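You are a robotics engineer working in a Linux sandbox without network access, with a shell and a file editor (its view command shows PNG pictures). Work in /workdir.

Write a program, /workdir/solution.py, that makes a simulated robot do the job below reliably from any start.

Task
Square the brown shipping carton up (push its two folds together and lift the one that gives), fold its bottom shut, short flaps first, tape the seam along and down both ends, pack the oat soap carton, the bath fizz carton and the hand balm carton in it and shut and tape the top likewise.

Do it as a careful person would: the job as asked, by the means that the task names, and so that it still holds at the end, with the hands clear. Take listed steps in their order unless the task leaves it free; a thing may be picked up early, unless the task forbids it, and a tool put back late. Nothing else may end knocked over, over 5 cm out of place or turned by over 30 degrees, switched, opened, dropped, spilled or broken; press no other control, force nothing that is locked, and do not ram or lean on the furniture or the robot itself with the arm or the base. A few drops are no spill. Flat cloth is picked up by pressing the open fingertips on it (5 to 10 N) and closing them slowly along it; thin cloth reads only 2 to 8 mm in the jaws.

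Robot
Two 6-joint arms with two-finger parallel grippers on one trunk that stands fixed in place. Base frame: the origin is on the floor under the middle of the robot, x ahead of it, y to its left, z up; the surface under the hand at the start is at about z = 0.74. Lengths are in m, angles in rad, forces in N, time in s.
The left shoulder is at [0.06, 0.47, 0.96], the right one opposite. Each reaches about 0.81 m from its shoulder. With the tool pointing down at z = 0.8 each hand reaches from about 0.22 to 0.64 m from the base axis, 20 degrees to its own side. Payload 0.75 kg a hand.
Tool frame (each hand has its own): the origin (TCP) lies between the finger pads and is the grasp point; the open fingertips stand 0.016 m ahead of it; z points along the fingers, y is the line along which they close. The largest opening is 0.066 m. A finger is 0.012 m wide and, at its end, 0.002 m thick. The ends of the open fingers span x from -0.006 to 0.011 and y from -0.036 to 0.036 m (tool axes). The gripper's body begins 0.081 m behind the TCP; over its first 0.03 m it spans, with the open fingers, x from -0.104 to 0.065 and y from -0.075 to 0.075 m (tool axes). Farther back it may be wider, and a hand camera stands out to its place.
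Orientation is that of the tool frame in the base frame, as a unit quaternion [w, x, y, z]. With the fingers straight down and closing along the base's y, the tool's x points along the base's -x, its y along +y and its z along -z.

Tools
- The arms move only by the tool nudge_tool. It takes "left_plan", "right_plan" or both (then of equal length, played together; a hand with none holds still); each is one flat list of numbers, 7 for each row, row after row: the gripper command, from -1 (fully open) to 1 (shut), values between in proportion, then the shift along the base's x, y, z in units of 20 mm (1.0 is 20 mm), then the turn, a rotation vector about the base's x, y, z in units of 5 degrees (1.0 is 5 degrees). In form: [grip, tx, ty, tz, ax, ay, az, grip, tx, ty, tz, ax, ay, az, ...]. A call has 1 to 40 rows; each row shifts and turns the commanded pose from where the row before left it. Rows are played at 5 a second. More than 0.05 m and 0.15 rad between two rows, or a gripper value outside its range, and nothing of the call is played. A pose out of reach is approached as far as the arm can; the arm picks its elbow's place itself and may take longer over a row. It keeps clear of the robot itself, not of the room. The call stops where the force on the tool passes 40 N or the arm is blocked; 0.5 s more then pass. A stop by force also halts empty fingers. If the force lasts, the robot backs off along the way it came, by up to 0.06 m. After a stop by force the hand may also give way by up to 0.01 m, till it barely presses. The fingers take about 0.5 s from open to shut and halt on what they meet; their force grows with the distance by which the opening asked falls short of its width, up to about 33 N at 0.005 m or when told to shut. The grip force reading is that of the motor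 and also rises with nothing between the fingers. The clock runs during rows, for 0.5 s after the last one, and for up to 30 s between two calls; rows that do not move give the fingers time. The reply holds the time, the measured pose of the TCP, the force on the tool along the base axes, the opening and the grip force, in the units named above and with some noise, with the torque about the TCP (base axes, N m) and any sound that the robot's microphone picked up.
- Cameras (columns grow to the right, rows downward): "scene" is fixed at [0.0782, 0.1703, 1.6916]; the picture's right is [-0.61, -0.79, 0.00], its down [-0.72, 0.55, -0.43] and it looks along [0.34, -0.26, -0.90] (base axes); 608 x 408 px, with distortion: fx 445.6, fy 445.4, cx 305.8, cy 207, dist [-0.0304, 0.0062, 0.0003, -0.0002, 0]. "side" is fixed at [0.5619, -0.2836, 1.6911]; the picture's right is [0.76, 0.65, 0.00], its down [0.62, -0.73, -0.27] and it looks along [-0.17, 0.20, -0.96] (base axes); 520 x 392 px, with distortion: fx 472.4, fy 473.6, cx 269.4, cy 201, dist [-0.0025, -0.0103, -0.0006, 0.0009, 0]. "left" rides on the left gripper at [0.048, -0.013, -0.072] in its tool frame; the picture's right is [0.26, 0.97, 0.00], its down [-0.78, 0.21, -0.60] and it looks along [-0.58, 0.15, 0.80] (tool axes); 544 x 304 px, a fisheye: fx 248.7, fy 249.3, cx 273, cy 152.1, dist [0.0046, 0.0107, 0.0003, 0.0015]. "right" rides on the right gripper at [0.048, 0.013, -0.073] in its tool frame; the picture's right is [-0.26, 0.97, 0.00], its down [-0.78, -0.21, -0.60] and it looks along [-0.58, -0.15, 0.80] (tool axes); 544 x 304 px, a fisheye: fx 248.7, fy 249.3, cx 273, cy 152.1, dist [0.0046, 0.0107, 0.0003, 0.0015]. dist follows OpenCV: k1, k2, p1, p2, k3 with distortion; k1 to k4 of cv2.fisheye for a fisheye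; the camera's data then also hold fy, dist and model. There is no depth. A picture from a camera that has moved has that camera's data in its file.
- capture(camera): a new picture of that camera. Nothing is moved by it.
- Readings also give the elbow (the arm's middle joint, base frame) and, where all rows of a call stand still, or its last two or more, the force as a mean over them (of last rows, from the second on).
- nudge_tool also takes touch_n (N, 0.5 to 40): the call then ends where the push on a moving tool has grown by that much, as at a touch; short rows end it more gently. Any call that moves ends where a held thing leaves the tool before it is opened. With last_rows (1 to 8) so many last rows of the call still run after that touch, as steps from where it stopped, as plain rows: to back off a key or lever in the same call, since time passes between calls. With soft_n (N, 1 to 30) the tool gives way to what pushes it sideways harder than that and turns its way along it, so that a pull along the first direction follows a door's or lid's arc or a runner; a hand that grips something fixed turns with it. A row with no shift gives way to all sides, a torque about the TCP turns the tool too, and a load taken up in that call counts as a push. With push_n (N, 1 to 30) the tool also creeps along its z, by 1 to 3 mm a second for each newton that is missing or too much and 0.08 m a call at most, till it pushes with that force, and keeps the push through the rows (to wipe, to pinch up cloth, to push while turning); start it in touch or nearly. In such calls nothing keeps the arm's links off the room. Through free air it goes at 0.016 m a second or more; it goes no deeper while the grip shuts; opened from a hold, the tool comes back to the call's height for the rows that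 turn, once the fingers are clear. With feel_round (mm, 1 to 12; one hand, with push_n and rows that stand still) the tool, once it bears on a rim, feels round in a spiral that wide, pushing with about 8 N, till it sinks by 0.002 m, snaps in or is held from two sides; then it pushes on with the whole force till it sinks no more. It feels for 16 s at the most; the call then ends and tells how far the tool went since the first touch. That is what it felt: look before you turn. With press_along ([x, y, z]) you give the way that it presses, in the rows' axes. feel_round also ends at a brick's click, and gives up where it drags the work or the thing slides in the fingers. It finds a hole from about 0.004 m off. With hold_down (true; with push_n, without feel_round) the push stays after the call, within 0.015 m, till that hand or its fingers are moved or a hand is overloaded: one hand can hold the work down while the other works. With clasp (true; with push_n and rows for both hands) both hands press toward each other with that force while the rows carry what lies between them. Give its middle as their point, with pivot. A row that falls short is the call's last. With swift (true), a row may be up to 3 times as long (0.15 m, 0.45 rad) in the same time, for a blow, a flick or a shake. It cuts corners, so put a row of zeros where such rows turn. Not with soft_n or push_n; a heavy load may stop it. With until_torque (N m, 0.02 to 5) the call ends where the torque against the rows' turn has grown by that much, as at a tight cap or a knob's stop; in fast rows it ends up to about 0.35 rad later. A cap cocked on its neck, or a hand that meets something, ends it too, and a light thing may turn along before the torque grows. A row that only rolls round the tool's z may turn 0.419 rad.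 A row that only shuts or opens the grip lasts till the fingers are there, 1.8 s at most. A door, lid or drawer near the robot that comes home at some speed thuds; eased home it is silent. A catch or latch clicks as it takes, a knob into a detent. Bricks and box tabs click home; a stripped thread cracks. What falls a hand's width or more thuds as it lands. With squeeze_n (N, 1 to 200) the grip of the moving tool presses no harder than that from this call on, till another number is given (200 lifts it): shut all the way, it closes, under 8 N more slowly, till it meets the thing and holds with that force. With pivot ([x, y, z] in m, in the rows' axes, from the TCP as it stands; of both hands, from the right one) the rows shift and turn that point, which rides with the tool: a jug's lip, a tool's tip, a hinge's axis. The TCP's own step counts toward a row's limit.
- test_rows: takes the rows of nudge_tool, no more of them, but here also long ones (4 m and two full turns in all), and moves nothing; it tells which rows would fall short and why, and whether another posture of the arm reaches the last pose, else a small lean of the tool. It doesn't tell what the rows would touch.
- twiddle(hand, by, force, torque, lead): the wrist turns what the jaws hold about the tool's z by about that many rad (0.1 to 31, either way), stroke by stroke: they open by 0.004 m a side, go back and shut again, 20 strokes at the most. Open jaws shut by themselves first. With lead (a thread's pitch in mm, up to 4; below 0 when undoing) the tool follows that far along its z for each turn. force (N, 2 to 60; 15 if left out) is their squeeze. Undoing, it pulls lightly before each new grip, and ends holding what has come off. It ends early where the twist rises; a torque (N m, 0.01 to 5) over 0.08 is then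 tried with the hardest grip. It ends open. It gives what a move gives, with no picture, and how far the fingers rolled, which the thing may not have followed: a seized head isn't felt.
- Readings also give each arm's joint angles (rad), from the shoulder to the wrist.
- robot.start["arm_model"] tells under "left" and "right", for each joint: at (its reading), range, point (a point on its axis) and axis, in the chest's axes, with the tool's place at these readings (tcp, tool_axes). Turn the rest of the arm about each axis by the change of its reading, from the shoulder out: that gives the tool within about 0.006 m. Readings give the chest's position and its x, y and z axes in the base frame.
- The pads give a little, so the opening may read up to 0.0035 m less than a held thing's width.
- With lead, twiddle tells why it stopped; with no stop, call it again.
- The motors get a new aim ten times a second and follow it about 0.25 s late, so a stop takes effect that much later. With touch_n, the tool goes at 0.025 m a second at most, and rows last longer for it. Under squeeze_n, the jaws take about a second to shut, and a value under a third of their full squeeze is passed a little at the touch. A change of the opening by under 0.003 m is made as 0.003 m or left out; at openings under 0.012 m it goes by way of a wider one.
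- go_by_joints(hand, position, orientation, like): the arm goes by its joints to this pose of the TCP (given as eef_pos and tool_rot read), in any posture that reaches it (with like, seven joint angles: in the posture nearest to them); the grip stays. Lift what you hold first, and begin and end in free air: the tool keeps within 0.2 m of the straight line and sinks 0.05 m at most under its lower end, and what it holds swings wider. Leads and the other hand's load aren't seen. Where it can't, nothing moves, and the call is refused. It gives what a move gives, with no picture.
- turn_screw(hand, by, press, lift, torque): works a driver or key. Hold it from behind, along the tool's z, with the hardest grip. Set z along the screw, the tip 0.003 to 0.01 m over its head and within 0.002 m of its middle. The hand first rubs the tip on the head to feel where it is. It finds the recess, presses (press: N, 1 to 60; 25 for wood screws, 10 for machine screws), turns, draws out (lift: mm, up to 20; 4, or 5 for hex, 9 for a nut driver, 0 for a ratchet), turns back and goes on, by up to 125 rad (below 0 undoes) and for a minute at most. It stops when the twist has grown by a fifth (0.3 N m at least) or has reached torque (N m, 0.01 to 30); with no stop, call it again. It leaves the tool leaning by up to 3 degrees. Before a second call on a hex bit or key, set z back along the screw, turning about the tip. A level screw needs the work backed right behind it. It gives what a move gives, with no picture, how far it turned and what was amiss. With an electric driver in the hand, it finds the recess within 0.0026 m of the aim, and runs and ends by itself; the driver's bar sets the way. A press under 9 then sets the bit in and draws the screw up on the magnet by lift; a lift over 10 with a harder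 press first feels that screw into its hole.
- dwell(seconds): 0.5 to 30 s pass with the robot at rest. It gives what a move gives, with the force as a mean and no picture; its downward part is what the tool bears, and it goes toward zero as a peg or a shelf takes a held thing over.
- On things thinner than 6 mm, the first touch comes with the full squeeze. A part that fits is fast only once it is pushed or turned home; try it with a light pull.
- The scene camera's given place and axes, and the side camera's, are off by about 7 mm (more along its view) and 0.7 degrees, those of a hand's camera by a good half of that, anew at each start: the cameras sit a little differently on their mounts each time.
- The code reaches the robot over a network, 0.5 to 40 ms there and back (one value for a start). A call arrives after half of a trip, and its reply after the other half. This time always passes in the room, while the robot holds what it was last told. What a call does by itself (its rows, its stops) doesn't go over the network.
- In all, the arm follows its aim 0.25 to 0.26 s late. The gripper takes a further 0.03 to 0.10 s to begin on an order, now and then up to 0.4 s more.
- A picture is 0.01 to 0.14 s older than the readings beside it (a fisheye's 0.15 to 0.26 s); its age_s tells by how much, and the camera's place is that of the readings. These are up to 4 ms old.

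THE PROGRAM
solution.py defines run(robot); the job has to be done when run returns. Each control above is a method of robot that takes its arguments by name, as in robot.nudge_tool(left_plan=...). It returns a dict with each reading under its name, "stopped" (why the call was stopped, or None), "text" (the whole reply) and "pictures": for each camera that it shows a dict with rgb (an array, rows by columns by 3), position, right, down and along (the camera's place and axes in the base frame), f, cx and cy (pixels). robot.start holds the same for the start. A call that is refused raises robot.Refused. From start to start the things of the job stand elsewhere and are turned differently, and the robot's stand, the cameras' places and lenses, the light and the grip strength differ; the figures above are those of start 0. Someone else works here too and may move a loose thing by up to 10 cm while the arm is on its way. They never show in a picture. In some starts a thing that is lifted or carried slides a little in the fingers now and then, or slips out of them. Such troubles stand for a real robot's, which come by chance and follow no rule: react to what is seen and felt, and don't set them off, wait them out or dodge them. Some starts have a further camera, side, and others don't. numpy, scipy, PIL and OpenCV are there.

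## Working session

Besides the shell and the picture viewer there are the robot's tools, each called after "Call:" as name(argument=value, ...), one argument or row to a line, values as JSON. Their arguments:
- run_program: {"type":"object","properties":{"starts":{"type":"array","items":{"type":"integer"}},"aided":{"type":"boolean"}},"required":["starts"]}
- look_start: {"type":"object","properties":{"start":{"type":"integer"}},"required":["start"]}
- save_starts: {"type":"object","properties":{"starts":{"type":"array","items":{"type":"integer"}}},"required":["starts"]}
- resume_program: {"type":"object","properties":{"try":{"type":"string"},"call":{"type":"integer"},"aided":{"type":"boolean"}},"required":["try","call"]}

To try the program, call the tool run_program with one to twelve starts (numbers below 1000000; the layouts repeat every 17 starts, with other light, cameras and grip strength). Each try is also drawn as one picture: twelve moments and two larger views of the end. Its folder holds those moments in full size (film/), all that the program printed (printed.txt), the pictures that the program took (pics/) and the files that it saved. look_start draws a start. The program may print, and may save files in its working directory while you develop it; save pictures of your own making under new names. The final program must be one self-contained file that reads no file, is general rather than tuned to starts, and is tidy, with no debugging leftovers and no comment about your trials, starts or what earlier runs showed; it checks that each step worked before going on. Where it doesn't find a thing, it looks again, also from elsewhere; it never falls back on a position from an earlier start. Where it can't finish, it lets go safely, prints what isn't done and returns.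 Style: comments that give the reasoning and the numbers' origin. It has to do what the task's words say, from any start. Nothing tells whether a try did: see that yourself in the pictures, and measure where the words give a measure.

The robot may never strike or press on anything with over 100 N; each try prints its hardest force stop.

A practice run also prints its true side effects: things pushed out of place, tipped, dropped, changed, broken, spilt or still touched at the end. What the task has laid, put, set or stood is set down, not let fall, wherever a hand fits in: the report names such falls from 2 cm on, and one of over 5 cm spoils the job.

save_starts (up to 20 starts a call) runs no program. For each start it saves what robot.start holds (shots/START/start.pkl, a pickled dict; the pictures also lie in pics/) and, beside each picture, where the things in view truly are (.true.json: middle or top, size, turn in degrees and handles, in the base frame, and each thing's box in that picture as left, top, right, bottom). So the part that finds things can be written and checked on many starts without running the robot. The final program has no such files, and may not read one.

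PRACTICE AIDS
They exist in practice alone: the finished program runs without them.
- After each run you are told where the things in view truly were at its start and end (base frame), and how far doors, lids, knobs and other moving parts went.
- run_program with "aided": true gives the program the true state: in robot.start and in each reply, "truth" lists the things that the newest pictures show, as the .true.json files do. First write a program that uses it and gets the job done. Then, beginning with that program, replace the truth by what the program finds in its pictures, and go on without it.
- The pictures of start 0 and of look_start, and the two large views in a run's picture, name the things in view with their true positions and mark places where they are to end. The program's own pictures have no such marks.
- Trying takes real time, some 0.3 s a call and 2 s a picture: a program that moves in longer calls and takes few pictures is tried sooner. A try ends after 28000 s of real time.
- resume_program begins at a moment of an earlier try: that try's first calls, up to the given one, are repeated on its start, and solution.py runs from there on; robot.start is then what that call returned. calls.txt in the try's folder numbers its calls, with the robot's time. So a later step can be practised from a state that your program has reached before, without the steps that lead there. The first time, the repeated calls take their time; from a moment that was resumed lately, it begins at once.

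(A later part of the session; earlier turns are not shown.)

```bash
mkdir -p /workdir/dev; cd /workdir/dev; cat > kin.py <<'EOF'
import numpy as np
from scipy.spatial.transform import Rotation as Rot
A=np.array
def unit(v):
    v=np.asarray(v,float); return v/np.linalg.norm(v)
def rv(v): return Rot.from_rotvec(np.asarray(v,float)).as_matrix()
def logR(R): return Rot.from_matrix(R).as_rotvec()
def Rz(a): c,s=np.cos(a),np.sin(a); return A([[c,-s,0],[s,c,0],[0,0,1.]])
def Ry(a): c,s=np.cos(a),np.sin(a); return A([[c,0,s],[0,1.,0],[-s,0,c]])
def Rx(a): c,s=np.cos(a),np.sin(a); return A([[1.,0,0],[0,c,-s],[0,s,c]])
def R_of(q): return Rot.from_quat([q[1],q[2],q[3],q[0]]).as_matrix()
def quat_of(R):
    q=Rot.from_matrix(R).as_quat(); return [float(q[3]),float(q[0]),float(q[1]),float(q[2])]
D=np.pi/180
X,Y,Z=np.eye(3)
def frame_zx(z,x):
    z=unit(z); x=np.asarray(x,float); x=unit(x-z*(x@z)); return np.column_stack([x,np.cross(z,x),z])
def frame_zy(z,y):
    z=unit(z); y=np.asarray(y,float); y=unit(y-z*(y@z)); return np.column_stack([np.cross(y,z),y,z])
DOWN=frame_zx(-Z,-X)
SH={'left':A([.06,.47,.96]),'right':A([.06,-.47,.96])}
SG={'left':-1,'right':1}
LO=A([-3.054,-1.815,0.035,-3.054,-1.8326,-3.054]); HI=A([3.054,1.2217,3.1067,3.054,2.199,3.054])
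UP=np.hypot(.3,.0595); UA=np.arctan2(.0595,.3)
def fk(side,q,full=False):
    s=SG[side]
    R1=Rz(s*q[0])@Ry(q[1]); e=SH[side]+R1@A([.0595,0,.3])
    R2=R1@Ry(q[2]); w=e+R2[:,2]*.3
    R3=R2@Rz(s*q[3]); R4=R3@Ry(q[4]); R=R4@Rz(s*q[5]); p=w+R[:,2]*.2
    if full: return p,R,e,w,R1,R2,R3,R4
    return p,R
def ik(side,p,R,flip=False):
    """returns q (6), reach margin"""
    s=SG[side]; w=p-.2*R[:,2]-SH[side]
    a=np.arctan2(w[1],w[0]); r=np.hypot(w[0],w[1]); d=np.hypot(r,w[2])
    c=(d*d-UP*UP-.09)/(2*UP*.3)
    g=np.arccos(np.clip(c,-1,1))
    q2=g+UA
    q1=np.arctan2(r,w[2])-np.arctan2(.3*np.sin(g),UP+.3*np.cos(g))-UA
    M=(Rz(a)@Ry(q1+q2)).T@R
    b=np.arccos(np.clip(M[2,2],-1,1)); a4=np.arctan2(M[1,2],M[0,2]); a6=np.arctan2(M[2,1],-M[2,0])
    if flip:
        b=-b; a4=(a4+2*np.pi)%(2*np.pi)-np.pi; a6=(a6+2*np.pi)%(2*np.pi)-np.pi
    return A([s*a,q1,q2,s*a4,b,s*a6]),UP+.3-d
def margin(side,p,R,flip=False):
    q,m=ik(side,p,R,flip)
    return m,np.minimum(q-LO,HI-q).min(),q
def jac(side,q):
    p,R,e,w,R1,R2,R3,R4=fk(side,q,True); s=SG[side]
    ax=[s*Z,R1[:,1],R1[:,1],s*R2[:,2],R3[:,1],s*R[:,2]]; pt=[SH[side],SH[side],e,e,w,w]
    return np.vstack([A([np.cross(a,p-o) for a,o in zip(ax,pt)]).T,A(ax).T])
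CAM={'left':(A([.048,-.013,-.072]),A([[.26,.97,0],[-.78,.21,-.6],[-.58,.15,.8]]).T),
     'right':(A([.048,.013,-.073]),A([[-.26,.97,0],[-.78,-.21,-.6],[-.58,-.15,.8]]).T)}
def project(pic,P):
    P=np.asarray(P,float); sh=P.shape[:-1]; P=P.reshape(-1,3)-pic['position']
    x,y,z=P@pic['right'],P@pic['down'],P@pic['along']; k=pic['dist']
    if pic['model']=='fisheye':
        r=np.hypot(x,y)+1e-12; t=np.arctan2(r,z); t2=t*t
        td=t*(1+t2*(k[0]+t2*(k[1]+t2*(k[2]+t2*k[3])))); u,v=x/r*td,y/r*td
    else:
        z=np.maximum(z,1e-3); x,y=x/z,y/z; r2=np.minimum(x*x+y*y,2.); g=1+r2*(k[0]+r2*(k[1]+r2*k[4]))
        u=x*g+2*k[2]*x*y+k[3]*(r2+2*x*x); v=y*g+k[2]*(r2+2*y*y)+2*k[3]*x*y
    return np.stack([pic['f']*u+pic['cx'],pic['fy']*v+pic['cy']],-1).reshape(sh+(2,))
def rays(pic,uv):
    uv=np.asarray(uv,float); sh=uv.shape[:-1]; uv=uv.reshape(-1,2)
    u,v=(uv[:,0]-pic['cx'])/pic['f'],(uv[:,1]-pic['cy'])/pic['fy']; k=pic['dist']
    if pic['model']=='fisheye':
        td=np.hypot(u,v)+1e-12; t=td.copy()
        for _ in range(8):
            t2=t*t; t=td/(1+t2*(k[0]+t2*(k[1]+t2*(k[2]+t2*k[3]))))
        x,y,z=u/td*np.sin(t),v/td*np.sin(t),np.cos(t)
    else:
        x,y=u.copy(),v.copy()
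        for _ in range(8):
            r2=x*x+y*y; g=1+r2*(k[0]+r2*(k[1]+r2*k[4]))
            x,y=(u-2*k[2]*x*y-k[3]*(r2+2*x*x))/g,(v-k[2]*(r2+2*y*y)-2*k[3]*x*y)/g
        z=np.ones_like(x)
    d=np.outer(x,pic['right'])+np.outer(y,pic['down'])+np.outer(z,pic['along'])
    return (d/np.linalg.norm(d,axis=1,keepdims=True)).reshape(sh+(3,))
def on_plane(pic,uv,z):
    d=rays(pic,uv); return pic['position']+d*((z-pic['position'][2])/d[...,2])[...,None]
def loadpic(path):
    import json,cv2
    p=json.load(open(path[:-4]+'.json'))
    for k in ['position','right','down','along','dist']: p[k]=A(p[k])
    p['rgb']=cv2.imread(path)[...,::-1].copy(); return p
EOF
cat > drv.py <<'EOF'
from kin import *
import pickle,os,cv2
np.set_printoptions(precision=4,suppress=True,linewidth=160)
SIDES=('left','right')
class Bot:
    def __init__(s,robot):
        s.robot=robot; s.logf=open('log.txt','a'); s.truth={}; s.n=0; s.hist=[]
        s.take(robot.start)
        s.cmd={h:(s.p[h].copy(),s.R[h].copy()) for h in SIDES}
        s.grip={h:1-2*min(s.w[h],.066)/.066 for h in SIDES}
    def log(s,*a): print(*a,file=s.logf); s.logf.flush()
    def take(s,r):
        for t in r.get('truth') or []: s.truth[t['name'].replace('brown shipping carton','C').strip()]=t
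        if 'left_eef_pos' not in r: return
        s.r=r; s.t=r['time']
        s.p={h:A(r[h+'_eef_pos']) for h in SIDES}; s.R={h:R_of(r[h+'_tool_rot']) for h in SIDES}
        s.F={h:A(r.get(h+'_mean force',r[h+'_wrist_force'])) for h in SIDES}; s.w={h:r[h+'_width'] for h in SIDES}
        s.q={h:np.delete(A(r[h+'_joint angles']),2) for h in SIDES}
    def state(s,h):
        p,R=s.cmd[h]
        return f"{h[0]} p{s.p[h]} err{np.round((s.p[h]-p)*1e3,1)} rot{np.round(logR(s.R[h]@R.T)/D,1)} F{s.F[h]} w{s.w[h]} g{s.r[h+'_grasp_force']}"
    def rows(s,h,poses):
        out=[]; p,R=s.cmd[h]
        for pp,RR,g in poses:
            out+=[float(g),*map(float,(pp-p)/.02),*map(float,logR(RR@R.T)/(5*D))]; p,R=pp,RR
        return out
    def play(s,paths,tag='',**kw):
        n=len(next(iter(paths.values())))
        for i in range(0,n,40):
            part={h:v[i:i+40] for h,v in paths.items()}
            r=s.robot.nudge_tool(**{h+'_plan':s.rows(h,v) for h,v in part.items()},**kw); s.n+=1
            for h,v in part.items(): s.cmd[h]=(v[-1][0].copy(),v[-1][1].copy()); s.grip[h]=v[-1][2]
            s.take(r)
            extra=[l for l in r['text'].split('\n') if not l.startswith(('left_','right_','chest','time','left joints','right joints'))]
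            s.log(f'#{s.n} {tag} t{s.t}',' | '.join(s.state(h) for h in part),r['stopped'] or '',*extra)
            if r['stopped']:
                for h in part: s.cmd[h]=(s.p[h].copy(),s.R[h].copy())
                return r
        return r
    def line(s,h,way,step=.025,turn=6*D,n=None):
        """way: list of (p,R[,grip])"""
        out=[]; p,R=s.cmd[h]; g=s.grip[h]
        for w in way:
            pp=p if w[0] is None else A(w[0],float); RR=R if w[1] is None else w[1]; g=w[2] if len(w)>2 else g
            v=logR(RR@R.T); k=n or max(1,int(np.ceil(max(np.linalg.norm(pp-p)/step,np.linalg.norm(v)/turn))))
            out+=[(p+(pp-p)*j/k,rv(v*j/k)@R,g) for j in range(1,k+1)]; p,R=pp,RR
        return out
    def go(s,h,p=None,R=None,g=None,step=.025,turn=6*D,tag='',hold=0,**kw):
        path=s.line(h,[(p,R)+((g,) if g is not None else ())],step,turn)
        return s.play({h:path+[path[-1]]*hold},tag,**kw)
    def go2(s,L,Rr,step=.025,turn=6*D,tag='',hold=0,**kw):
        n=max(len(s.line('left',[L],step,turn)),len(s.line('right',[Rr],step,turn)))
        P={'left':s.line('left',[L],n=n),'right':s.line('right',[Rr],n=n)}
        return s.play({h:v+[v[-1]]*hold for h,v in P.items()},tag,**kw)
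    def joints(s,h,p,R,tag='',flip=False):
        q,_=ik(h,A(p,float),R,flip)
        r=s.robot.go_by_joints(hand=h,position=[float(x) for x in p],orientation=quat_of(R),like=[float(x) for x in np.insert(q,2,0)]); s.n+=1
        s.take(r); s.cmd[h]=(A(p,float),R.copy()); s.log(f'#{s.n} J {tag} t{s.t}',s.state(h),r['stopped'] or '')
        return r
    def snap(s,cam,name=None):
        r=s.robot.capture(camera=cam); s.n+=1; s.take(r); pic=r['pictures'][cam]
        rec=dict(pic=pic,truth=r.get('truth'),p=dict(s.p),R=dict(s.R),q=dict(s.q),w=dict(s.w),F=dict(s.F))
        name=name or f'{s.n:03d}'
        pickle.dump(rec,open(f'{name}_{cam}.pkl','wb'))
        s.log(f'#{s.n} snap {cam} {name}')
        return pic
    def carton(s):
        o=[]
        for k,t in s.truth.items():
            if k=='C': o.append(f"C {t['centre']} yaw{t['yaw']} tilt{t['tilt']}")
            elif k.startswith('C ') and 'now' in t: o.append(''.join(w[:2] for w in k.split()[1:3])+f":{t['now']:.0f}")
        return ' '.join(o)
def look_pose(h,eye,target,up=.35,xhint=-X):
    """tool pose whose camera sits at eye and sees target 'up' rad above the picture's middle"""
    c,M=CAM[h]; d=unit(M[:,2]*np.cos(up)-M[:,1]*np.sin(up))
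    R=frame_zx(A(target)-A(eye),xhint)@frame_zx(d,X).T
    return A(eye)-R@c,R
EOF
cat > ../mont.py <<'EOF'
import sys,glob,pickle,cv2,numpy as np,os
# usage: mont.py run pattern [cols] [scale] ; run = number or 'last'
def rundir(r):
    if r=='last': return sorted(glob.glob('/workdir/runs/*'),key=lambda d:int(os.path.basename(d).split('_')[0]))[-1]
    return glob.glob(f'/workdir/runs/{int(r):03d}_*')[0]
if __name__=='__main__':
    d=rundir(sys.argv[1]); fs=[]
    for pat in sys.argv[2].split(','): fs+=sorted(glob.glob(f'{d}/{pat}.pkl'),key=os.path.getmtime)
    cols=int(sys.argv[3]) if len(sys.argv)>3 else 3; sc=float(sys.argv[4]) if len(sys.argv)>4 else 1
    crop=[int(x) for x in sys.argv[5].split(',')] if len(sys.argv)>5 else None
    ims=[]
    for f in fs:
        im=pickle.load(open(f,'rb'))['pic']['rgb'][...,::-1]
        if crop: im=im[crop[1]:crop[3],crop[0]:crop[2]]
        im=cv2.resize(im,None,fx=sc,fy=sc,interpolation=cv2.INTER_CUBIC if sc>1 else cv2.INTER_AREA)
        cv2.putText(im,os.path.basename(f)[:-4],(4,16),0,.5,(0,255,255),1); ims.append(im)
    H=max(i.shape[0] for i in ims);W=max(i.shape[1] for i in ims)
    ims=[cv2.copyMakeBorder(i,0,H-i.shape[0],0,W-i.shape[1],0) for i in ims]
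    while len(ims)%cols: ims.append(np.zeros_like(ims[0]))
    cv2.imwrite('/workdir/v/m.png',np.vstack([np.hstack(ims[i:i+cols]) for i in range(0,len(ims),cols)]))
EOF
cd ..; cat > solution.py <<'EOF'
import sys; sys.path.insert(0,'/workdir/dev')
from drv import *
def run(robot):
    b=Bot(robot)
    g=A([.462,-.483,.769])
    b.go('right',[.35,-.48,1.05],DOWN)
    views=[('top',[.44,-.483,1.0],g,.33,-X),('top2',[.56,-.46,.92],[.57,-.46,.769],.33,-X),('top3',[.42,-.5,.92],[.43,-.5,.769],.33,-X),
       ('r',[.54,-.62,.9],[.55,-.47,.769],.3,-Z-Y),('l',[.52,-.32,.9],[.55,-.47,.769],.3,-Z+Y),('l2',[.42,-.32,.9],[.45,-.47,.769],.3,-Z+Y)]
    for name,eye,t,up,xh in views:
        p,R=look_pose('right',eye,t,up,xh)
        b.log(name,margin('right',p,R))
        b.go('right',b.cmd['right'][0]*[1,1,0]+[0,0,.95])
        b.joints('right',p*[1,1,0]+[0,0,.95],R)
        b.go('right',p,R,hold=2); b.snap('right',name)
    b.log(b.truth['red tape gun'])
    # is the commanded pose kept between calls?
    b.go('right',b.cmd['right'][0]*[1,1,0]+[0,0,.95])
    b.joints('right',[.35,-.62,.9],DOWN)
    b.go('right',[.35,-.62,.78],g=1,hold=3)
    b.go('right',[.35,-.62,.72],step=.004,touch_n=4)
    b.go('right',hold=3)
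    for i in range(6): b.go('right',b.cmd['right'][0]-[0,0,.003],hold=3)
    for i in range(3): b.go('right',hold=3)
    b.go('right',b.cmd['right'][0]+[0,0,.05],hold=3)
EOF
```

```text
(no output)
```

Call:
run_program(
  starts=[0],
  aided=true,
)

```text
start 0: the program ran to its end; ended at 58 s after 40 calls; force stops 1, the hardest at 44 N; side effects: none; picture: runs/003_start0/film.png
truly, at the start (base frame, m): brown shipping carton middle [0.375, -0.056, 0.742], turned -86.0 degrees; oat soap carton middle [0.446, 0.166, 0.764], turned 67.0 degrees; brown shipping carton inside top [0.331, -0.059, 0.818], turned -86.0 degrees; bath fizz carton middle [0.377, 0.212, 0.768], turned 67.0 degrees; hand balm carton middle [0.301, 0.239, 0.765], turned 67.0 degrees; green work board middle [0.377, 0.207, 0.744], turned 67.0 degrees; brown shipping carton left wall middle [0.373, -0.021, 0.748], turned to 2.0 degrees (shut 90.0, open 0.0); brown shipping carton left bottom flap middle [0.288, -0.027, 0.748], turned to 0.0 degrees (shut 90.0, open 0.0); brown shipping carton left top flap middle [0.458, -0.015, 0.748], turned to 0.0 degrees (shut 90.0, open 0.0); brown shipping carton front bottom flap middle [0.287, -0.062, 0.742], turned to 0.0 degrees (shut 90.0, open 0.0); brown shipping carton back bottom flap middle [0.297, -0.212, 0.751], turned to 0.0 degrees (shut 90.0, open 0.0); brown shipping carton front top flap middle [0.464, -0.05, 0.742], turned to 0.0 degrees (shut 90.0, open 0.0); brown shipping carton back wall middle [0.386, -0.206, 0.751], turned to 178.0 degrees (shut 90.0, open 0.0); brown shipping carton back top flap middle [0.475, -0.199, 0.751], turned to 0.0 degrees (shut 90.0, open 0.0)
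truly, at the end (base frame, m): brown shipping carton middle [0.375, -0.056, 0.742], turned -86.0 degrees; oat soap carton middle [0.446, 0.166, 0.764], turned 67.0 degrees; brown shipping carton inside top [0.331, -0.059, 0.818], turned -86.0 degrees; bath fizz carton middle [0.377, 0.212, 0.768], turned 67.0 degrees; hand balm carton middle [0.301, 0.239, 0.765], turned 67.0 degrees; red tape gun middle [0.462, -0.483, 0.769], turned 1.0 degrees; green work board middle [0.377, 0.207, 0.744], turned 67.0 degrees; brown shipping carton left wall middle [0.373, -0.021, 0.748], turned to 2.0 degrees (shut 90.0, open 0.0); brown shipping carton left top flap middle [0.458, -0.015, 0.748], turned to 0.0 degrees (shut 90.0, open 0.0); brown shipping carton left bottom flap middle [0.288, -0.027, 0.748], turned to 0.0 degrees (shut 90.0, open 0.0); brown shipping carton front top flap middle [0.464, -0.05, 0.742], turned to 0.0 degrees (shut 90.0, open 0.0); brown shipping carton front bottom flap middle [0.287, -0.062, 0.742], turned to 0.0 degrees (shut 90.0, open 0.0); brown shipping carton back bottom flap middle [0.297, -0.212, 0.751], turned to 0.0 degrees (shut 90.0, open 0.0); brown shipping carton back wall middle [0.386, -0.206, 0.751], turned to 178.0 degrees (shut 90.0, open 0.0); brown shipping carton back top flap middle [0.475, -0.199, 0.751], turned to 0.0 degrees (shut 90.0, open 0.0)
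truly, parts that move: brown shipping carton left wall turns from 90 (shut) to 0 (open) degrees: 2 at the start, 2 to 2 on the way, 2 at the end; brown shipping carton left bottom flap turns from 90 (shut) to 0 (open) degrees: 0 at the start, 0 to 0 on the way, 0 at the end; brown shipping carton left top flap turns from 90 (shut) to 0 (open) degrees: 0 at the start, 0 to 0 on the way, 0 at the end; brown shipping carton front bottom flap turns from 90 (shut) to 0 (open) degrees: 0 at the start, 0 to 0 on the way, 0 at the end; brown shipping carton back bottom flap turns from 90 (shut) to 0 (open) degrees: 0 at the start, 0 to 0 on the way, 0 at the end; brown shipping carton front top flap turns from 90 (shut) to 0 (open) degrees: 0 at the start, 0 to 0 on the way, 0 at the end; brown shipping carton back wall turns from 90 (shut) to 0 (open) degrees: 178 at the start, 178 to 178 on the way, 178 at the end; brown shipping carton back top flap turns from 90 (shut) to 0 (open) degrees: 0 at the start, 0 to 0 on the way, 0 at the end
```

```bash
cd /workdir; cat runs/003*/log.txt | cut -c1-260; python3 mont.py last '*_right' 2 1.7
```

```text
#1  t4.0 r p[ 0.3454 -0.4786  1.0538] err[-4.6  1.4  3.8] rot[ 0.9  0.8 -0.1] F[-1.7 -0.6 -0.4] w0.066 g0.0 
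top (np.float64(0.12663999048312996), np.float64(0.7573777960600956), array([-0.0789,  0.3987,  1.5127,  0.0617,  1.4416, -0.0853]))
#2  t5.5 r p[ 0.3487 -0.4794  0.9588] err[-1.3  0.6  8.8] rot[ 0.9 -0.1  0. ] F[0.5 0.2 0.9] w0.066 g0.0 
#3 J  t6.9 r p[ 0.4676 -0.4891  0.944 ] err[-4.3  1.2 -6. ] rot[-0.2  0.7  0.2] F[-3.1  0.9 -1.7] w0.066 g0.0 
#4  t8.2 r p[ 0.4719 -0.4908  0.9173] err[-0.  -0.5 -0.7] rot[-0.2  0.3  0.1] F[0.77 0.19 0.61] w0.066 g0.0 
#5 snap right top
top2 (np.float64(0.0254519795967717), np.float64(0.25736874845952407), array([-0.0222,  0.9643,  0.7776,  0.0725,  1.6358, -0.0169]))
#6  t9.2 r p[ 0.4682 -0.4904  0.9332] err[ -3.7  -0.1 -16.8] rot[-0.   2.4  0.4] F[ 0.6 -0.7 -1.8] w0.066 g0.2 
#7 J  t11.2 r p[ 0.5899 -0.4693  0.9465] err[ 0.4 -2.  -3.5] rot[-0.2  0.   0.1] F[-1.4  0.6  0.4] w0.066 g0.1 
#8  t13.2 r p[ 0.5876 -0.4685  0.8338] err[-1.9 -1.2 -3.3] rot[-0.1  0.5 -0.1] F[ 1.08 -0.2   0.99] w0.066 g0.1 
#9 snap right top2
top3 (np.float64(0.1610640674717287), np.float64(0.7445418493036201), array([-0.1205,  0.4772,  1.6886,  0.0522,  1.2183, -0.1354]))
#10  t14.8 r p[ 0.5897 -0.4691  0.9438] err[ 0.2 -1.8 -6.2] rot[-0.2  0.7 -0. ] F[-3.5  0.6 -0.6] w0.066 g0.1 
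#11 J  t16.9 r p[ 0.4493 -0.5061  0.9386] err[ -0.2   1.2 -11.4] rot[ 0.3  1.8 -0.2] F[ 3.8 -0.7  0.5] w0.066 g0.0 
#12  t18.8 r p[ 0.4506 -0.5067  0.8352] err[ 1.1  0.6 -1.9] rot[-0.1  0.4 -0.3] F[ 0.92 -0.16  0.86] w0.066 g0.2 
#13 snap right top3
r (np.float64(0.07360365306505756), np.float64(0.4778393080454496), array([-0.332 ,  0.7439,  1.192 ,  0.4823,  1.4468, -2.0196]))
#14  t20.4 r p[ 0.4467 -0.5056  0.9339] err[ -2.8   1.7 -16.1] rot[ 0.4  2.3 -0. ] F[-0.4 -0.1 -2. ] w0.066 g0.0 
#15 J  t22.4 r p[ 0.5479 -0.5406  0.9427] err[-3.   1.2 -7.3] rot[ 0.   1.4 -0.1] F[-3.3  1.6 -0.2] w0.066 g0.1 
#16  t24.1 r p[ 0.5498 -0.5416  0.8582] err[-1.1  0.2 -2.1] rot[-0.1  0.5  0.2] F[0.86 0.01 0.91] w0.066 g0.0 
#17 snap right r
l (np.float64(0.14820359355705648), np.float64(0.7048572271248792), array([ 0.3795,  0.5168,  1.625 , -0.6531,  1.0625,  2.194 ]))
#18  t25.6 r p[ 0.5464 -0.5401  0.9278] err[ -4.5   1.7 -22.2] rot[0.8 2.7 0.2] F[-0.1 -0.6 -1.5] w0.066 g0.1 
#19 J  t29.2 r p[ 0.5248 -0.399   0.9346] err[ -1.1  -0.5 -15.4] rot[-0.4  2.2 -0.3] F[ 3.5  1.6 -0.1] w0.066 g0.0 
#20  t30.9 r p[ 0.5242 -0.3997  0.8584] err[-1.7 -1.2 -1.5] rot[ 0.1  0.6 -0.3] F[0.83 0.25 0.83] w0.066 g0.1 
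#21 snap right l
l2 (np.float64(0.23787943446968657), np.float64(0.6607919908911142), array([ 0.4822,  0.2801,  2.032 , -0.6945,  0.9801,  2.3932]))
#22  t32.2 r p[ 0.5219 -0.3998  0.9323] err[ -4.   -1.3 -17.7] rot[-0.8  2.4  0.1] F[-0.4  0.1 -2.4] w0.066 g0.0 
#23 J  t33.4 r p[ 0.4256 -0.3987  0.941 ] err[-0.3 -0.2 -9. ] rot[-0.4  1.6 -0.4] F[3.  1.5 0. ] w0.066 g0.0 
#24  t35.1 r p[ 0.4255 -0.3973  0.8595] err[-0.4  1.2 -0.4] rot[ 0.   0.5 -0.4] F[0.39 0.31 0.97] w0.066 g0.1 
#25 snap right l2
{'name': 'red tape gun', 'centre': [0.462, -0.483, 0.769], 'size': [0.307, 0.125, 0.058], 'yaw': 1.0, 'tilt': 0, 'foot_top_z': [0.74, 0.798], 'handles': [[0.369, -0.502, 0.769]]}
#26  t36.5 r p[ 0.4213 -0.3993  0.9356] err[ -4.6  -0.8 -14.4] rot[-0.8  2.  -0.1] F[-0.3 -0.6 -2.2] w0.066 g0.0 
#27 J  t39.2 r p[ 0.3487 -0.6194  0.8929] err[-1.3  0.6 -7.1] rot[0.6 1.1 0.1] F[ 2.6 -1.4 -0.9] w0.066 g0.1 
#28  t41.3 r p[ 0.3496 -0.62    0.7788] err[-0.4  0.  -1.2] rot[0.1 0.3 0.1] F[ 0.45 -0.56  1.14] w0.0 g25.6 
#29  t43.5 r p[ 0.3499 -0.6201  0.7561] err[-0.1 -0.1 36.1] rot[-0.1  0.2  0. ] F[-2.   1.6  7.6] w0.0 g25.3 stopped in row 8 (right hand): the force on the tool changed by as much as was asked; the commanded pose now lies on the row's line, as far along as th
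#30  t44.8 r p[ 0.3499 -0.62    0.7562] err[0.  0.1 0.1] rot[0. 0. 0.] F[-0.96  0.44  5.76] w0.0 g25.7 
#31  t46.1 r p[ 0.35   -0.6201  0.7561] err[0.1 0.  3. ] rot[-0.1 -0.1 -0.1] F[-3.53  1.46  7.37] w0.0 g25.3 
#32  t47.5 r p[ 0.3501 -0.6203  0.7559] err[ 0.2 -0.2  5.8] rot[-0.1 -0.1 -0.1] F[-7.19  3.23 19.5 ] w0.0 g25.4 
#33  t48.8 r p[ 0.3502 -0.6204  0.7558] err[ 0.3 -0.3  8.7] rot[-0.2 -0.2 -0.1] F[-9.96  4.63 27.57] w0.0 g25.9 
#34  t50.1 r p[ 0.3503 -0.6224  0.7562] err[ 0.4 -2.3 12.1] rot[-0.5 -0.5 -0.2] F[-14.52   7.01  35.76] w0.0 g0.0 stopped in row 4 (right hand): the force on the tool passed its limit at 44 N (the readings are from after the stop); the commanded pose is now th
#35  t51.4 r p[ 0.3504 -0.6224  0.7562] err[0.1 0.  3. ] rot[-0.1 -0.1  0. ] F[-2.3   0.18  4.87] w0.0 g0.0  stops so far: 1, the hardest at 44 N
#36  t52.7 r p[ 0.3506 -0.6226  0.7559] err[ 0.3 -0.2  5.7] rot[-0.1 -0.1  0. ] F[-5.99  1.61 16.66] w0.0 g0.0  stops so far: 1, the hardest at 44 N
#37  t54.0 r p[ 0.3506 -0.6226  0.7559] err[ 0.3 -0.2  5.7] rot[-0.2 -0.2  0. ] F[-5.92  1.28 19.6 ] w0.0 g0.0  stops so far: 1, the hardest at 44 N
#38  t55.4 r p[ 0.3506 -0.6226  0.7559] err[ 0.3 -0.2  5.7] rot[-0.2 -0.2  0. ] F[-5.96  1.58 20.59] w0.0 g0.0  stops so far: 1, the hardest at 44 N
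#39  t56.7 r p[ 0.3506 -0.6226  0.7559] err[ 0.3 -0.2  5.7] rot[-0.2 -0.2  0. ] F[-6.11  1.46 20.36] w0.0 g0.1  stops so far: 1, the hardest at 44 N
#40  t58.4 r p[ 0.3446 -0.618   0.7932] err[-5.7  4.4 -7. ] rot[0.8 1.3 0.1] F[ 0.    0.11 -2.07] w0.0 g0.1  stops so far: 1, the hardest at 44 N
```

View /workdir/v/m.png

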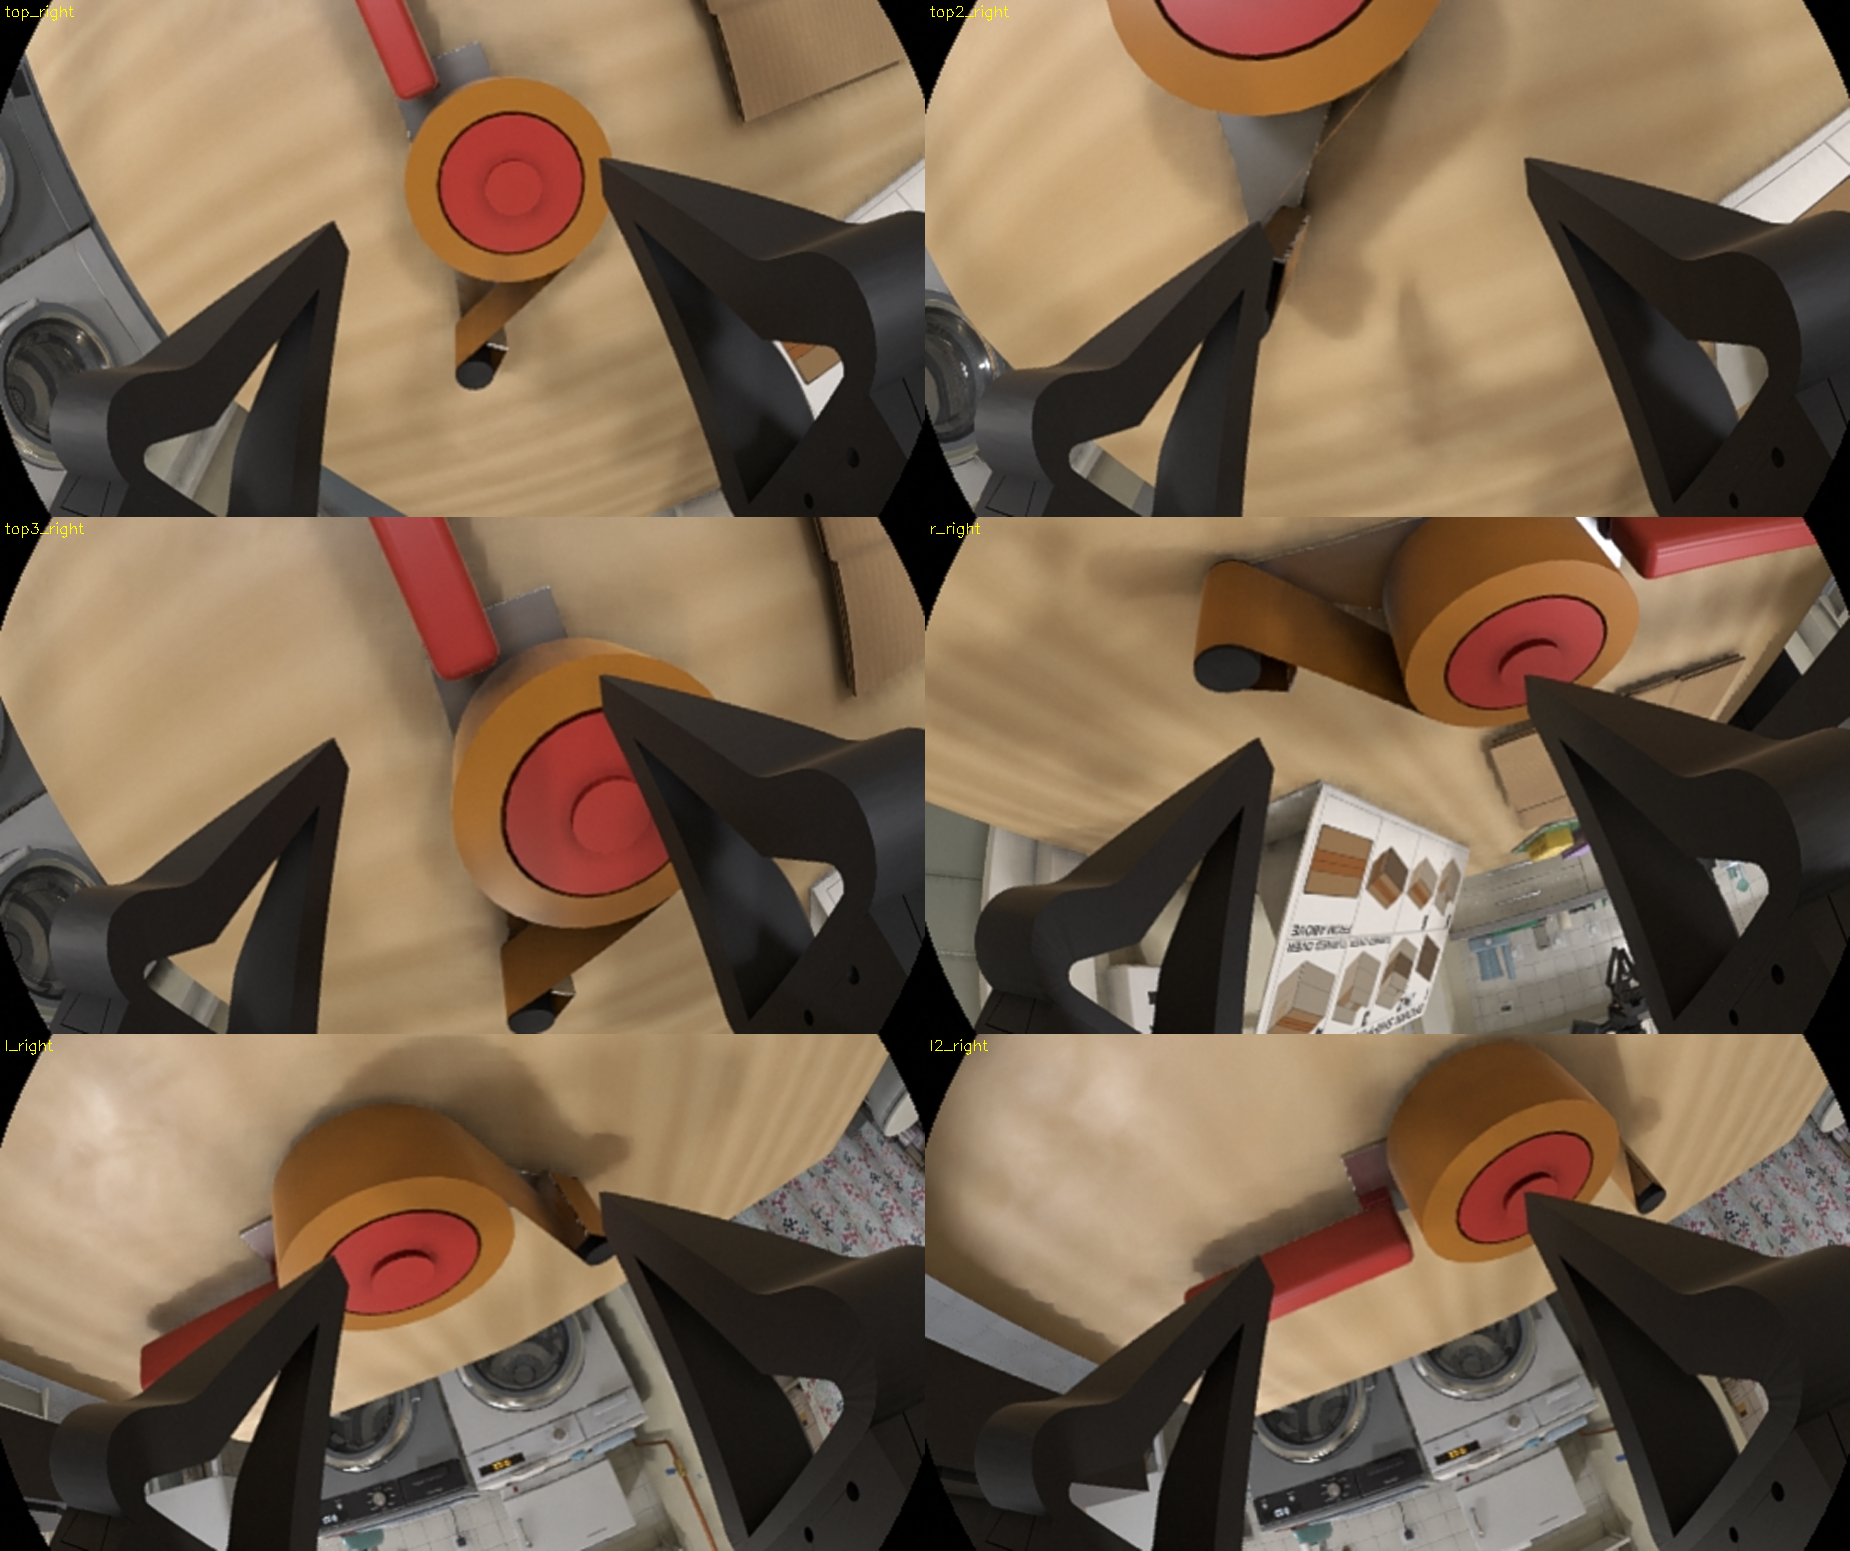

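```bash
cd /workdir; grep -h "stopped in" runs/003*/log.txt | cut -c100-; cat > t1.py <<'EOF'
import sys; sys.path.insert(0,'dev')
from kin import *
import pickle,cv2
def ortho(pic,z,x0,x1,y0,y1,s=4000):
    xs=np.arange(x0,x1,1/s); ys=np.arange(y1,y0,-1/s)
    P=np.stack([*np.meshgrid(xs,ys),np.full((len(ys),len(xs)),z)],-1)
    uv=project(pic,P).astype(np.float32)
    im=cv2.remap(pic['rgb'][...,::-1],uv[...,0],uv[...,1],cv2.INTER_CUBIC)
    for x in np.arange(np.ceil(x0*50)/50,x1,.02):
        u=int((x-x0)*s); cv2.line(im,(u,0),(u,8),(0,0,0),1); cv2.putText(im,f'{x:.2f}',(u-15,20),0,.4,(0,0,0))
        for y in np.arange(np.ceil(y0*50)/50,y1,.02):
            v=int((y1-y)*s); cv2.circle(im,(u,v),1,(255,0,0),-1); cv2.putText(im,f'{y:.2f}',(0,v+4),0,.4,(0,0,0))
    return im
if __name__=='__main__':
    ims=[]
    for n,z in [('top',.794),('top',.742)]:
        pic=pickle.load(open(f'runs/003_start0/{n}_right.pkl','rb'))['pic']
        ims.append(ortho(pic,z,.29,.65,-.56,-.40))
    cv2.imwrite('v/m.png',np.vstack(ims))
EOF
python3 t1.py
```

```text
0.0 g25.3 stopped in row 8 (right hand): the force on the tool changed by as much as was asked; the commanded pose now lies on the row's line, as far along as the tool got stopped in row 8 (right hand): the force on the tool changed by as much as was asked; the commanded pose now lies on the row's line, as far along as the tool got
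.76] w0.0 g0.0 stopped in row 4 (right hand): the force on the tool passed its limit at 44 N (the readings are from after the stop); the commanded pose is now the measured one stops so far: 1, the hardest at 44 N stopped in row 4 (right hand): the force on the tool passed its limit at 44 N (the readings are from after the stop); the commanded pose is now the measured one
```

View /workdir/v/m.png

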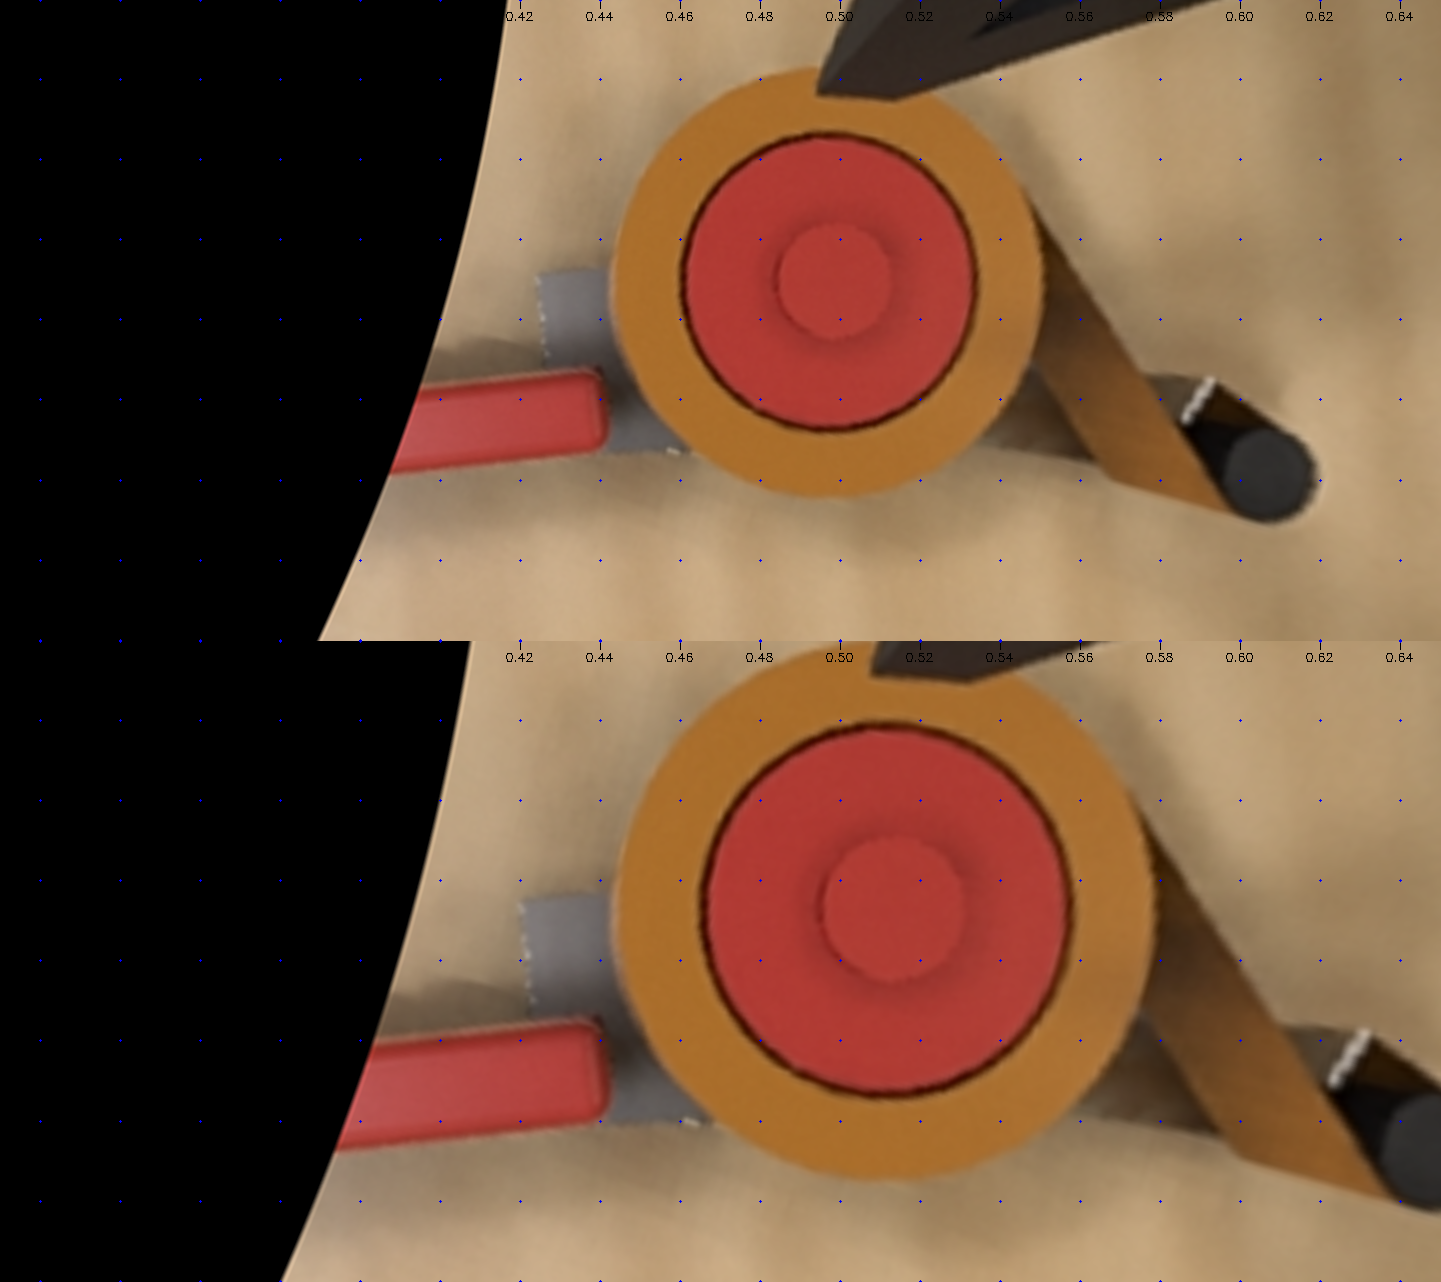

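```bash
cd /workdir; python3 - <<'EOF'
import re
s=open('dev/drv.py').read()
s=s.replace("""extra=[l for l in r['text'].split('\\n') if not l.startswith(('left_','right_','chest','time','left joints','right joints'))]""","""extra=[l for l in r['text'].split('\\n') if not l.startswith(('left_','right_','chest','time','left joints','right joints','stop'))]""")
s=s.replace("r['stopped'] or '',*extra)","(r['stopped'] or '')[:95],*extra)")
s=s.replace("s.log(f'#{s.n} snap {cam} {name}')","s.log(f'#{s.n} snap {cam} {name}',s.carton() if s.verbose else '')")
s=s.replace("s.n=0; s.hist=[]","s.n=0; s.hist=[]; s.verbose=True")
s=s.replace("''.join(w[:2] for w in k.split()[1:3])+f\":{t['now']:.0f}\"","k.split()[1][:2]+k.split()[2][0].upper()+f\":{t['now']:.0f}\"")
s+='''
def tilt(az,t,spin=0):
    """tool leaning by t from straight down, its fingers pointing toward heading az; small camera underneath; spin about its z"""
    return Rz(az)@Ry(-t)@DOWN@Rz(spin)
def tip(p,R): return A(p,float)-.016*R[:,2]
'''
open('dev/drv.py','w').write(s)
EOF
cat > solution.py <<'EOF'
import sys; sys.path.insert(0,'/workdir/dev')
from drv import *
def run(robot):
    b=Bot(robot)
    b.go2(([.3,.3,1.05],DOWN),([.3,-.45,1.05],DOWN))
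    b.snap('side','a')
    c=b.truth['C']; yaw=c['yaw']*D; o=A([*c['centre'][:2],.74]); eu=Rz(yaw)@X; ev=Rz(yaw)@Y
    P=lambda u,v,z:o+u*eu+v*ev+z*Z
    RL=tilt(yaw,20*D); RR=tilt(yaw+np.pi,40*D)
    L=lambda u,z:(tip(P(u,0,z),RL),RL,-.8); Rr=lambda u,z:(tip(P(u,0,z),RR),RR,-.8)
    b.log(margin('left',*L(-.13,0)[:2]),margin('right',*Rr(.28,0)[:2]))
    b.go2(L(-.13,.08),Rr(.285,.08))
    b.go2(L(-.13,.015),Rr(.285,.015),step=.012)
    b.go('left',*L(-.13,-.01),step=.004,touch_n=3)
    b.go('right',*Rr(.285,-.01),step=.004,touch_n=3)
    zl=(b.p['left']+.016*RL[:,2])[2]-.74; zr=(b.p['right']+.016*RR[:,2])[2]-.74
    b.snap('left','b');b.snap('right','b')
    b.go2(L(-.113,zl+.001),Rr(.262,zr+.001),step=.004)
    b.snap('scene','c');b.snap('right','c')
    for k in range(3):
        b.go2(L(-.113,zl+.001),Rr(.262-.005*(k+1),zr+.001),step=.004)
        b.snap('scene',f'd{k}')
    for th in [5,10,20,40,60,80,95]:
        b.go('right',*Rr(.11+.137*np.cos(th*D)+.004*np.sin(th*D),zr+.137*np.sin(th*D)),step=.008)
        b.snap('scene',f'e{th}')
    b.go('right',*Rr(.2,.16),step=.008)
    b.snap('scene','f')
    robot.dwell(seconds=10)
    b.snap('scene','g')
EOF
```

```text
(no output)
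```

Call:
run_program(
  starts=[8],
  aided=true,
)

```text
start 8: the program ran to its end; ended at 41 s after 35 calls; force stops 0; side effects: carton left is still touched; picture: runs/004_start8/film.png
truly, at the start (base frame, m): brown shipping carton middle [0.401, -0.083, 0.742], turned -76.0 degrees; oat soap carton middle [0.41, 0.243, 0.764], turned -52.0 degrees; brown shipping carton inside top [0.358, -0.094, 0.818], turned -76.0 degrees; bath fizz carton middle [0.484, 0.281, 0.768], turned -52.0 degrees; hand balm carton middle [0.545, 0.334, 0.765], turned -52.0 degrees; green work board middle [0.48, 0.284, 0.744], turned -52.0 degrees; brown shipping carton left bottom flap middle [0.31, -0.069, 0.748], turned to 0.0 degrees (shut 90.0, open 0.0); brown shipping carton front bottom flap middle [0.315, -0.104, 0.742], turned to 0.0 degrees (shut 90.0, open 0.0); brown shipping carton left wall middle [0.392, -0.049, 0.748], turned to 2.0 degrees (shut 90.0, open 0.0); brown shipping carton left top flap middle [0.475, -0.028, 0.748], turned to 0.0 degrees (shut 90.0, open 0.0); brown shipping carton back bottom flap middle [0.351, -0.25, 0.751], turned to 0.0 degrees (shut 90.0, open 0.0); brown shipping carton front top flap middle [0.487, -0.062, 0.742], turned to 0.0 degrees (shut 90.0, open 0.0); brown shipping carton back wall middle [0.437, -0.228, 0.751], turned to 178.0 degrees (shut 90.0, open 0.0); brown shipping carton right bottom flap middle [0.363, -0.283, 0.744], turned to -0.0 degrees (shut 90.0, open 0.0); brown shipping carton right wall middle [0.446, -0.263, 0.744], turned to 2.0 degrees (shut 90.0, open 0.0); brown shipping carton back top flap middle [0.523, -0.207, 0.751], turned to 0.0 degrees (shut 90.0,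 open 0.0)
truly, at the end (base frame, m): brown shipping carton middle [0.398, -0.079, 0.742], turned -75.0 degrees; oat soap carton middle [0.41, 0.243, 0.764], turned -52.0 degrees; brown shipping carton inside top [0.355, -0.091, 0.818], turned -75.0 degrees; bath fizz carton middle [0.484, 0.281, 0.768], turned -52.0 degrees; hand balm carton middle [0.545, 0.334, 0.765], turned -52.0 degrees; brown shipping carton left wall middle [0.39, -0.045, 0.748], turned to 2.0 degrees (shut 90.0, open 0.0); brown shipping carton left top flap middle [0.472, -0.024, 0.748], turned to 0.0 degrees (shut 90.0, open 0.0); brown shipping carton left bottom flap middle [0.307, -0.067, 0.748], turned to 0.0 degrees (shut 90.0, open 0.0); brown shipping carton front top flap middle [0.484, -0.057, 0.742], turned to 0.0 degrees (shut 90.0, open 0.0); brown shipping carton front bottom flap middle [0.312, -0.102, 0.742], turned to 0.0 degrees (shut 90.0, open 0.0); brown shipping carton right wall middle [0.445, -0.259, 0.744], turned to 2.0 degrees (shut 90.0, open 0.0); brown shipping carton back wall middle [0.436, -0.224, 0.751], turned to 178.0 degrees (shut 90.0, open 0.0); brown shipping carton right bottom flap middle [0.363, -0.28, 0.744], turned to -0.0 degrees (shut 90.0, open 0.0); brown shipping carton right top flap middle [0.527, -0.237, 0.744], turned to -0.0 degrees (shut 90.0, open 0.0); brown shipping carton back bottom flap middle [0.35, -0.247, 0.751], turned to 0.0 degrees (shut 90.0, open 0.0); brown shipping carton back top flap middle [0.522, -0.202, 0.751], turned to 0.0 degrees (shut 90.0, open 0.0)
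truly, parts that move: brown shipping carton left bottom flap turns from 90 (shut) to 0 (open) degrees: 0 at the start, 0 to 0 on the way, 0 at the end; brown shipping carton front bottom flap turns from 90 (shut) to 0 (open) degrees: 0 at the start, 0 to 0 on the way, 0 at the end; brown shipping carton left wall turns from 90 (shut) to 0 (open) degrees: 2 at the start, 2 to 2 on the way, 2 at the end; brown shipping carton left top flap turns from 90 (shut) to 0 (open) degrees: 0 at the start, 0 to 0 on the way, 0 at the end; brown shipping carton back bottom flap turns from 90 (shut) to 0 (open) degrees: 0 at the start, 0 to 0 on the way, 0 at the end; brown shipping carton front top flap turns from 90 (shut) to 0 (open) degrees: 0 at the start, 0 to 0 on the way, 0 at the end; brown shipping carton back wall turns from 90 (shut) to 0 (open) degrees: 178 at the start, 178 to 178 on the way, 178 at the end; brown shipping carton right bottom flap turns from 90 (shut) to 0 (open) degrees: -0 at the start, -0 to -0 on the way, -0 at the end
```

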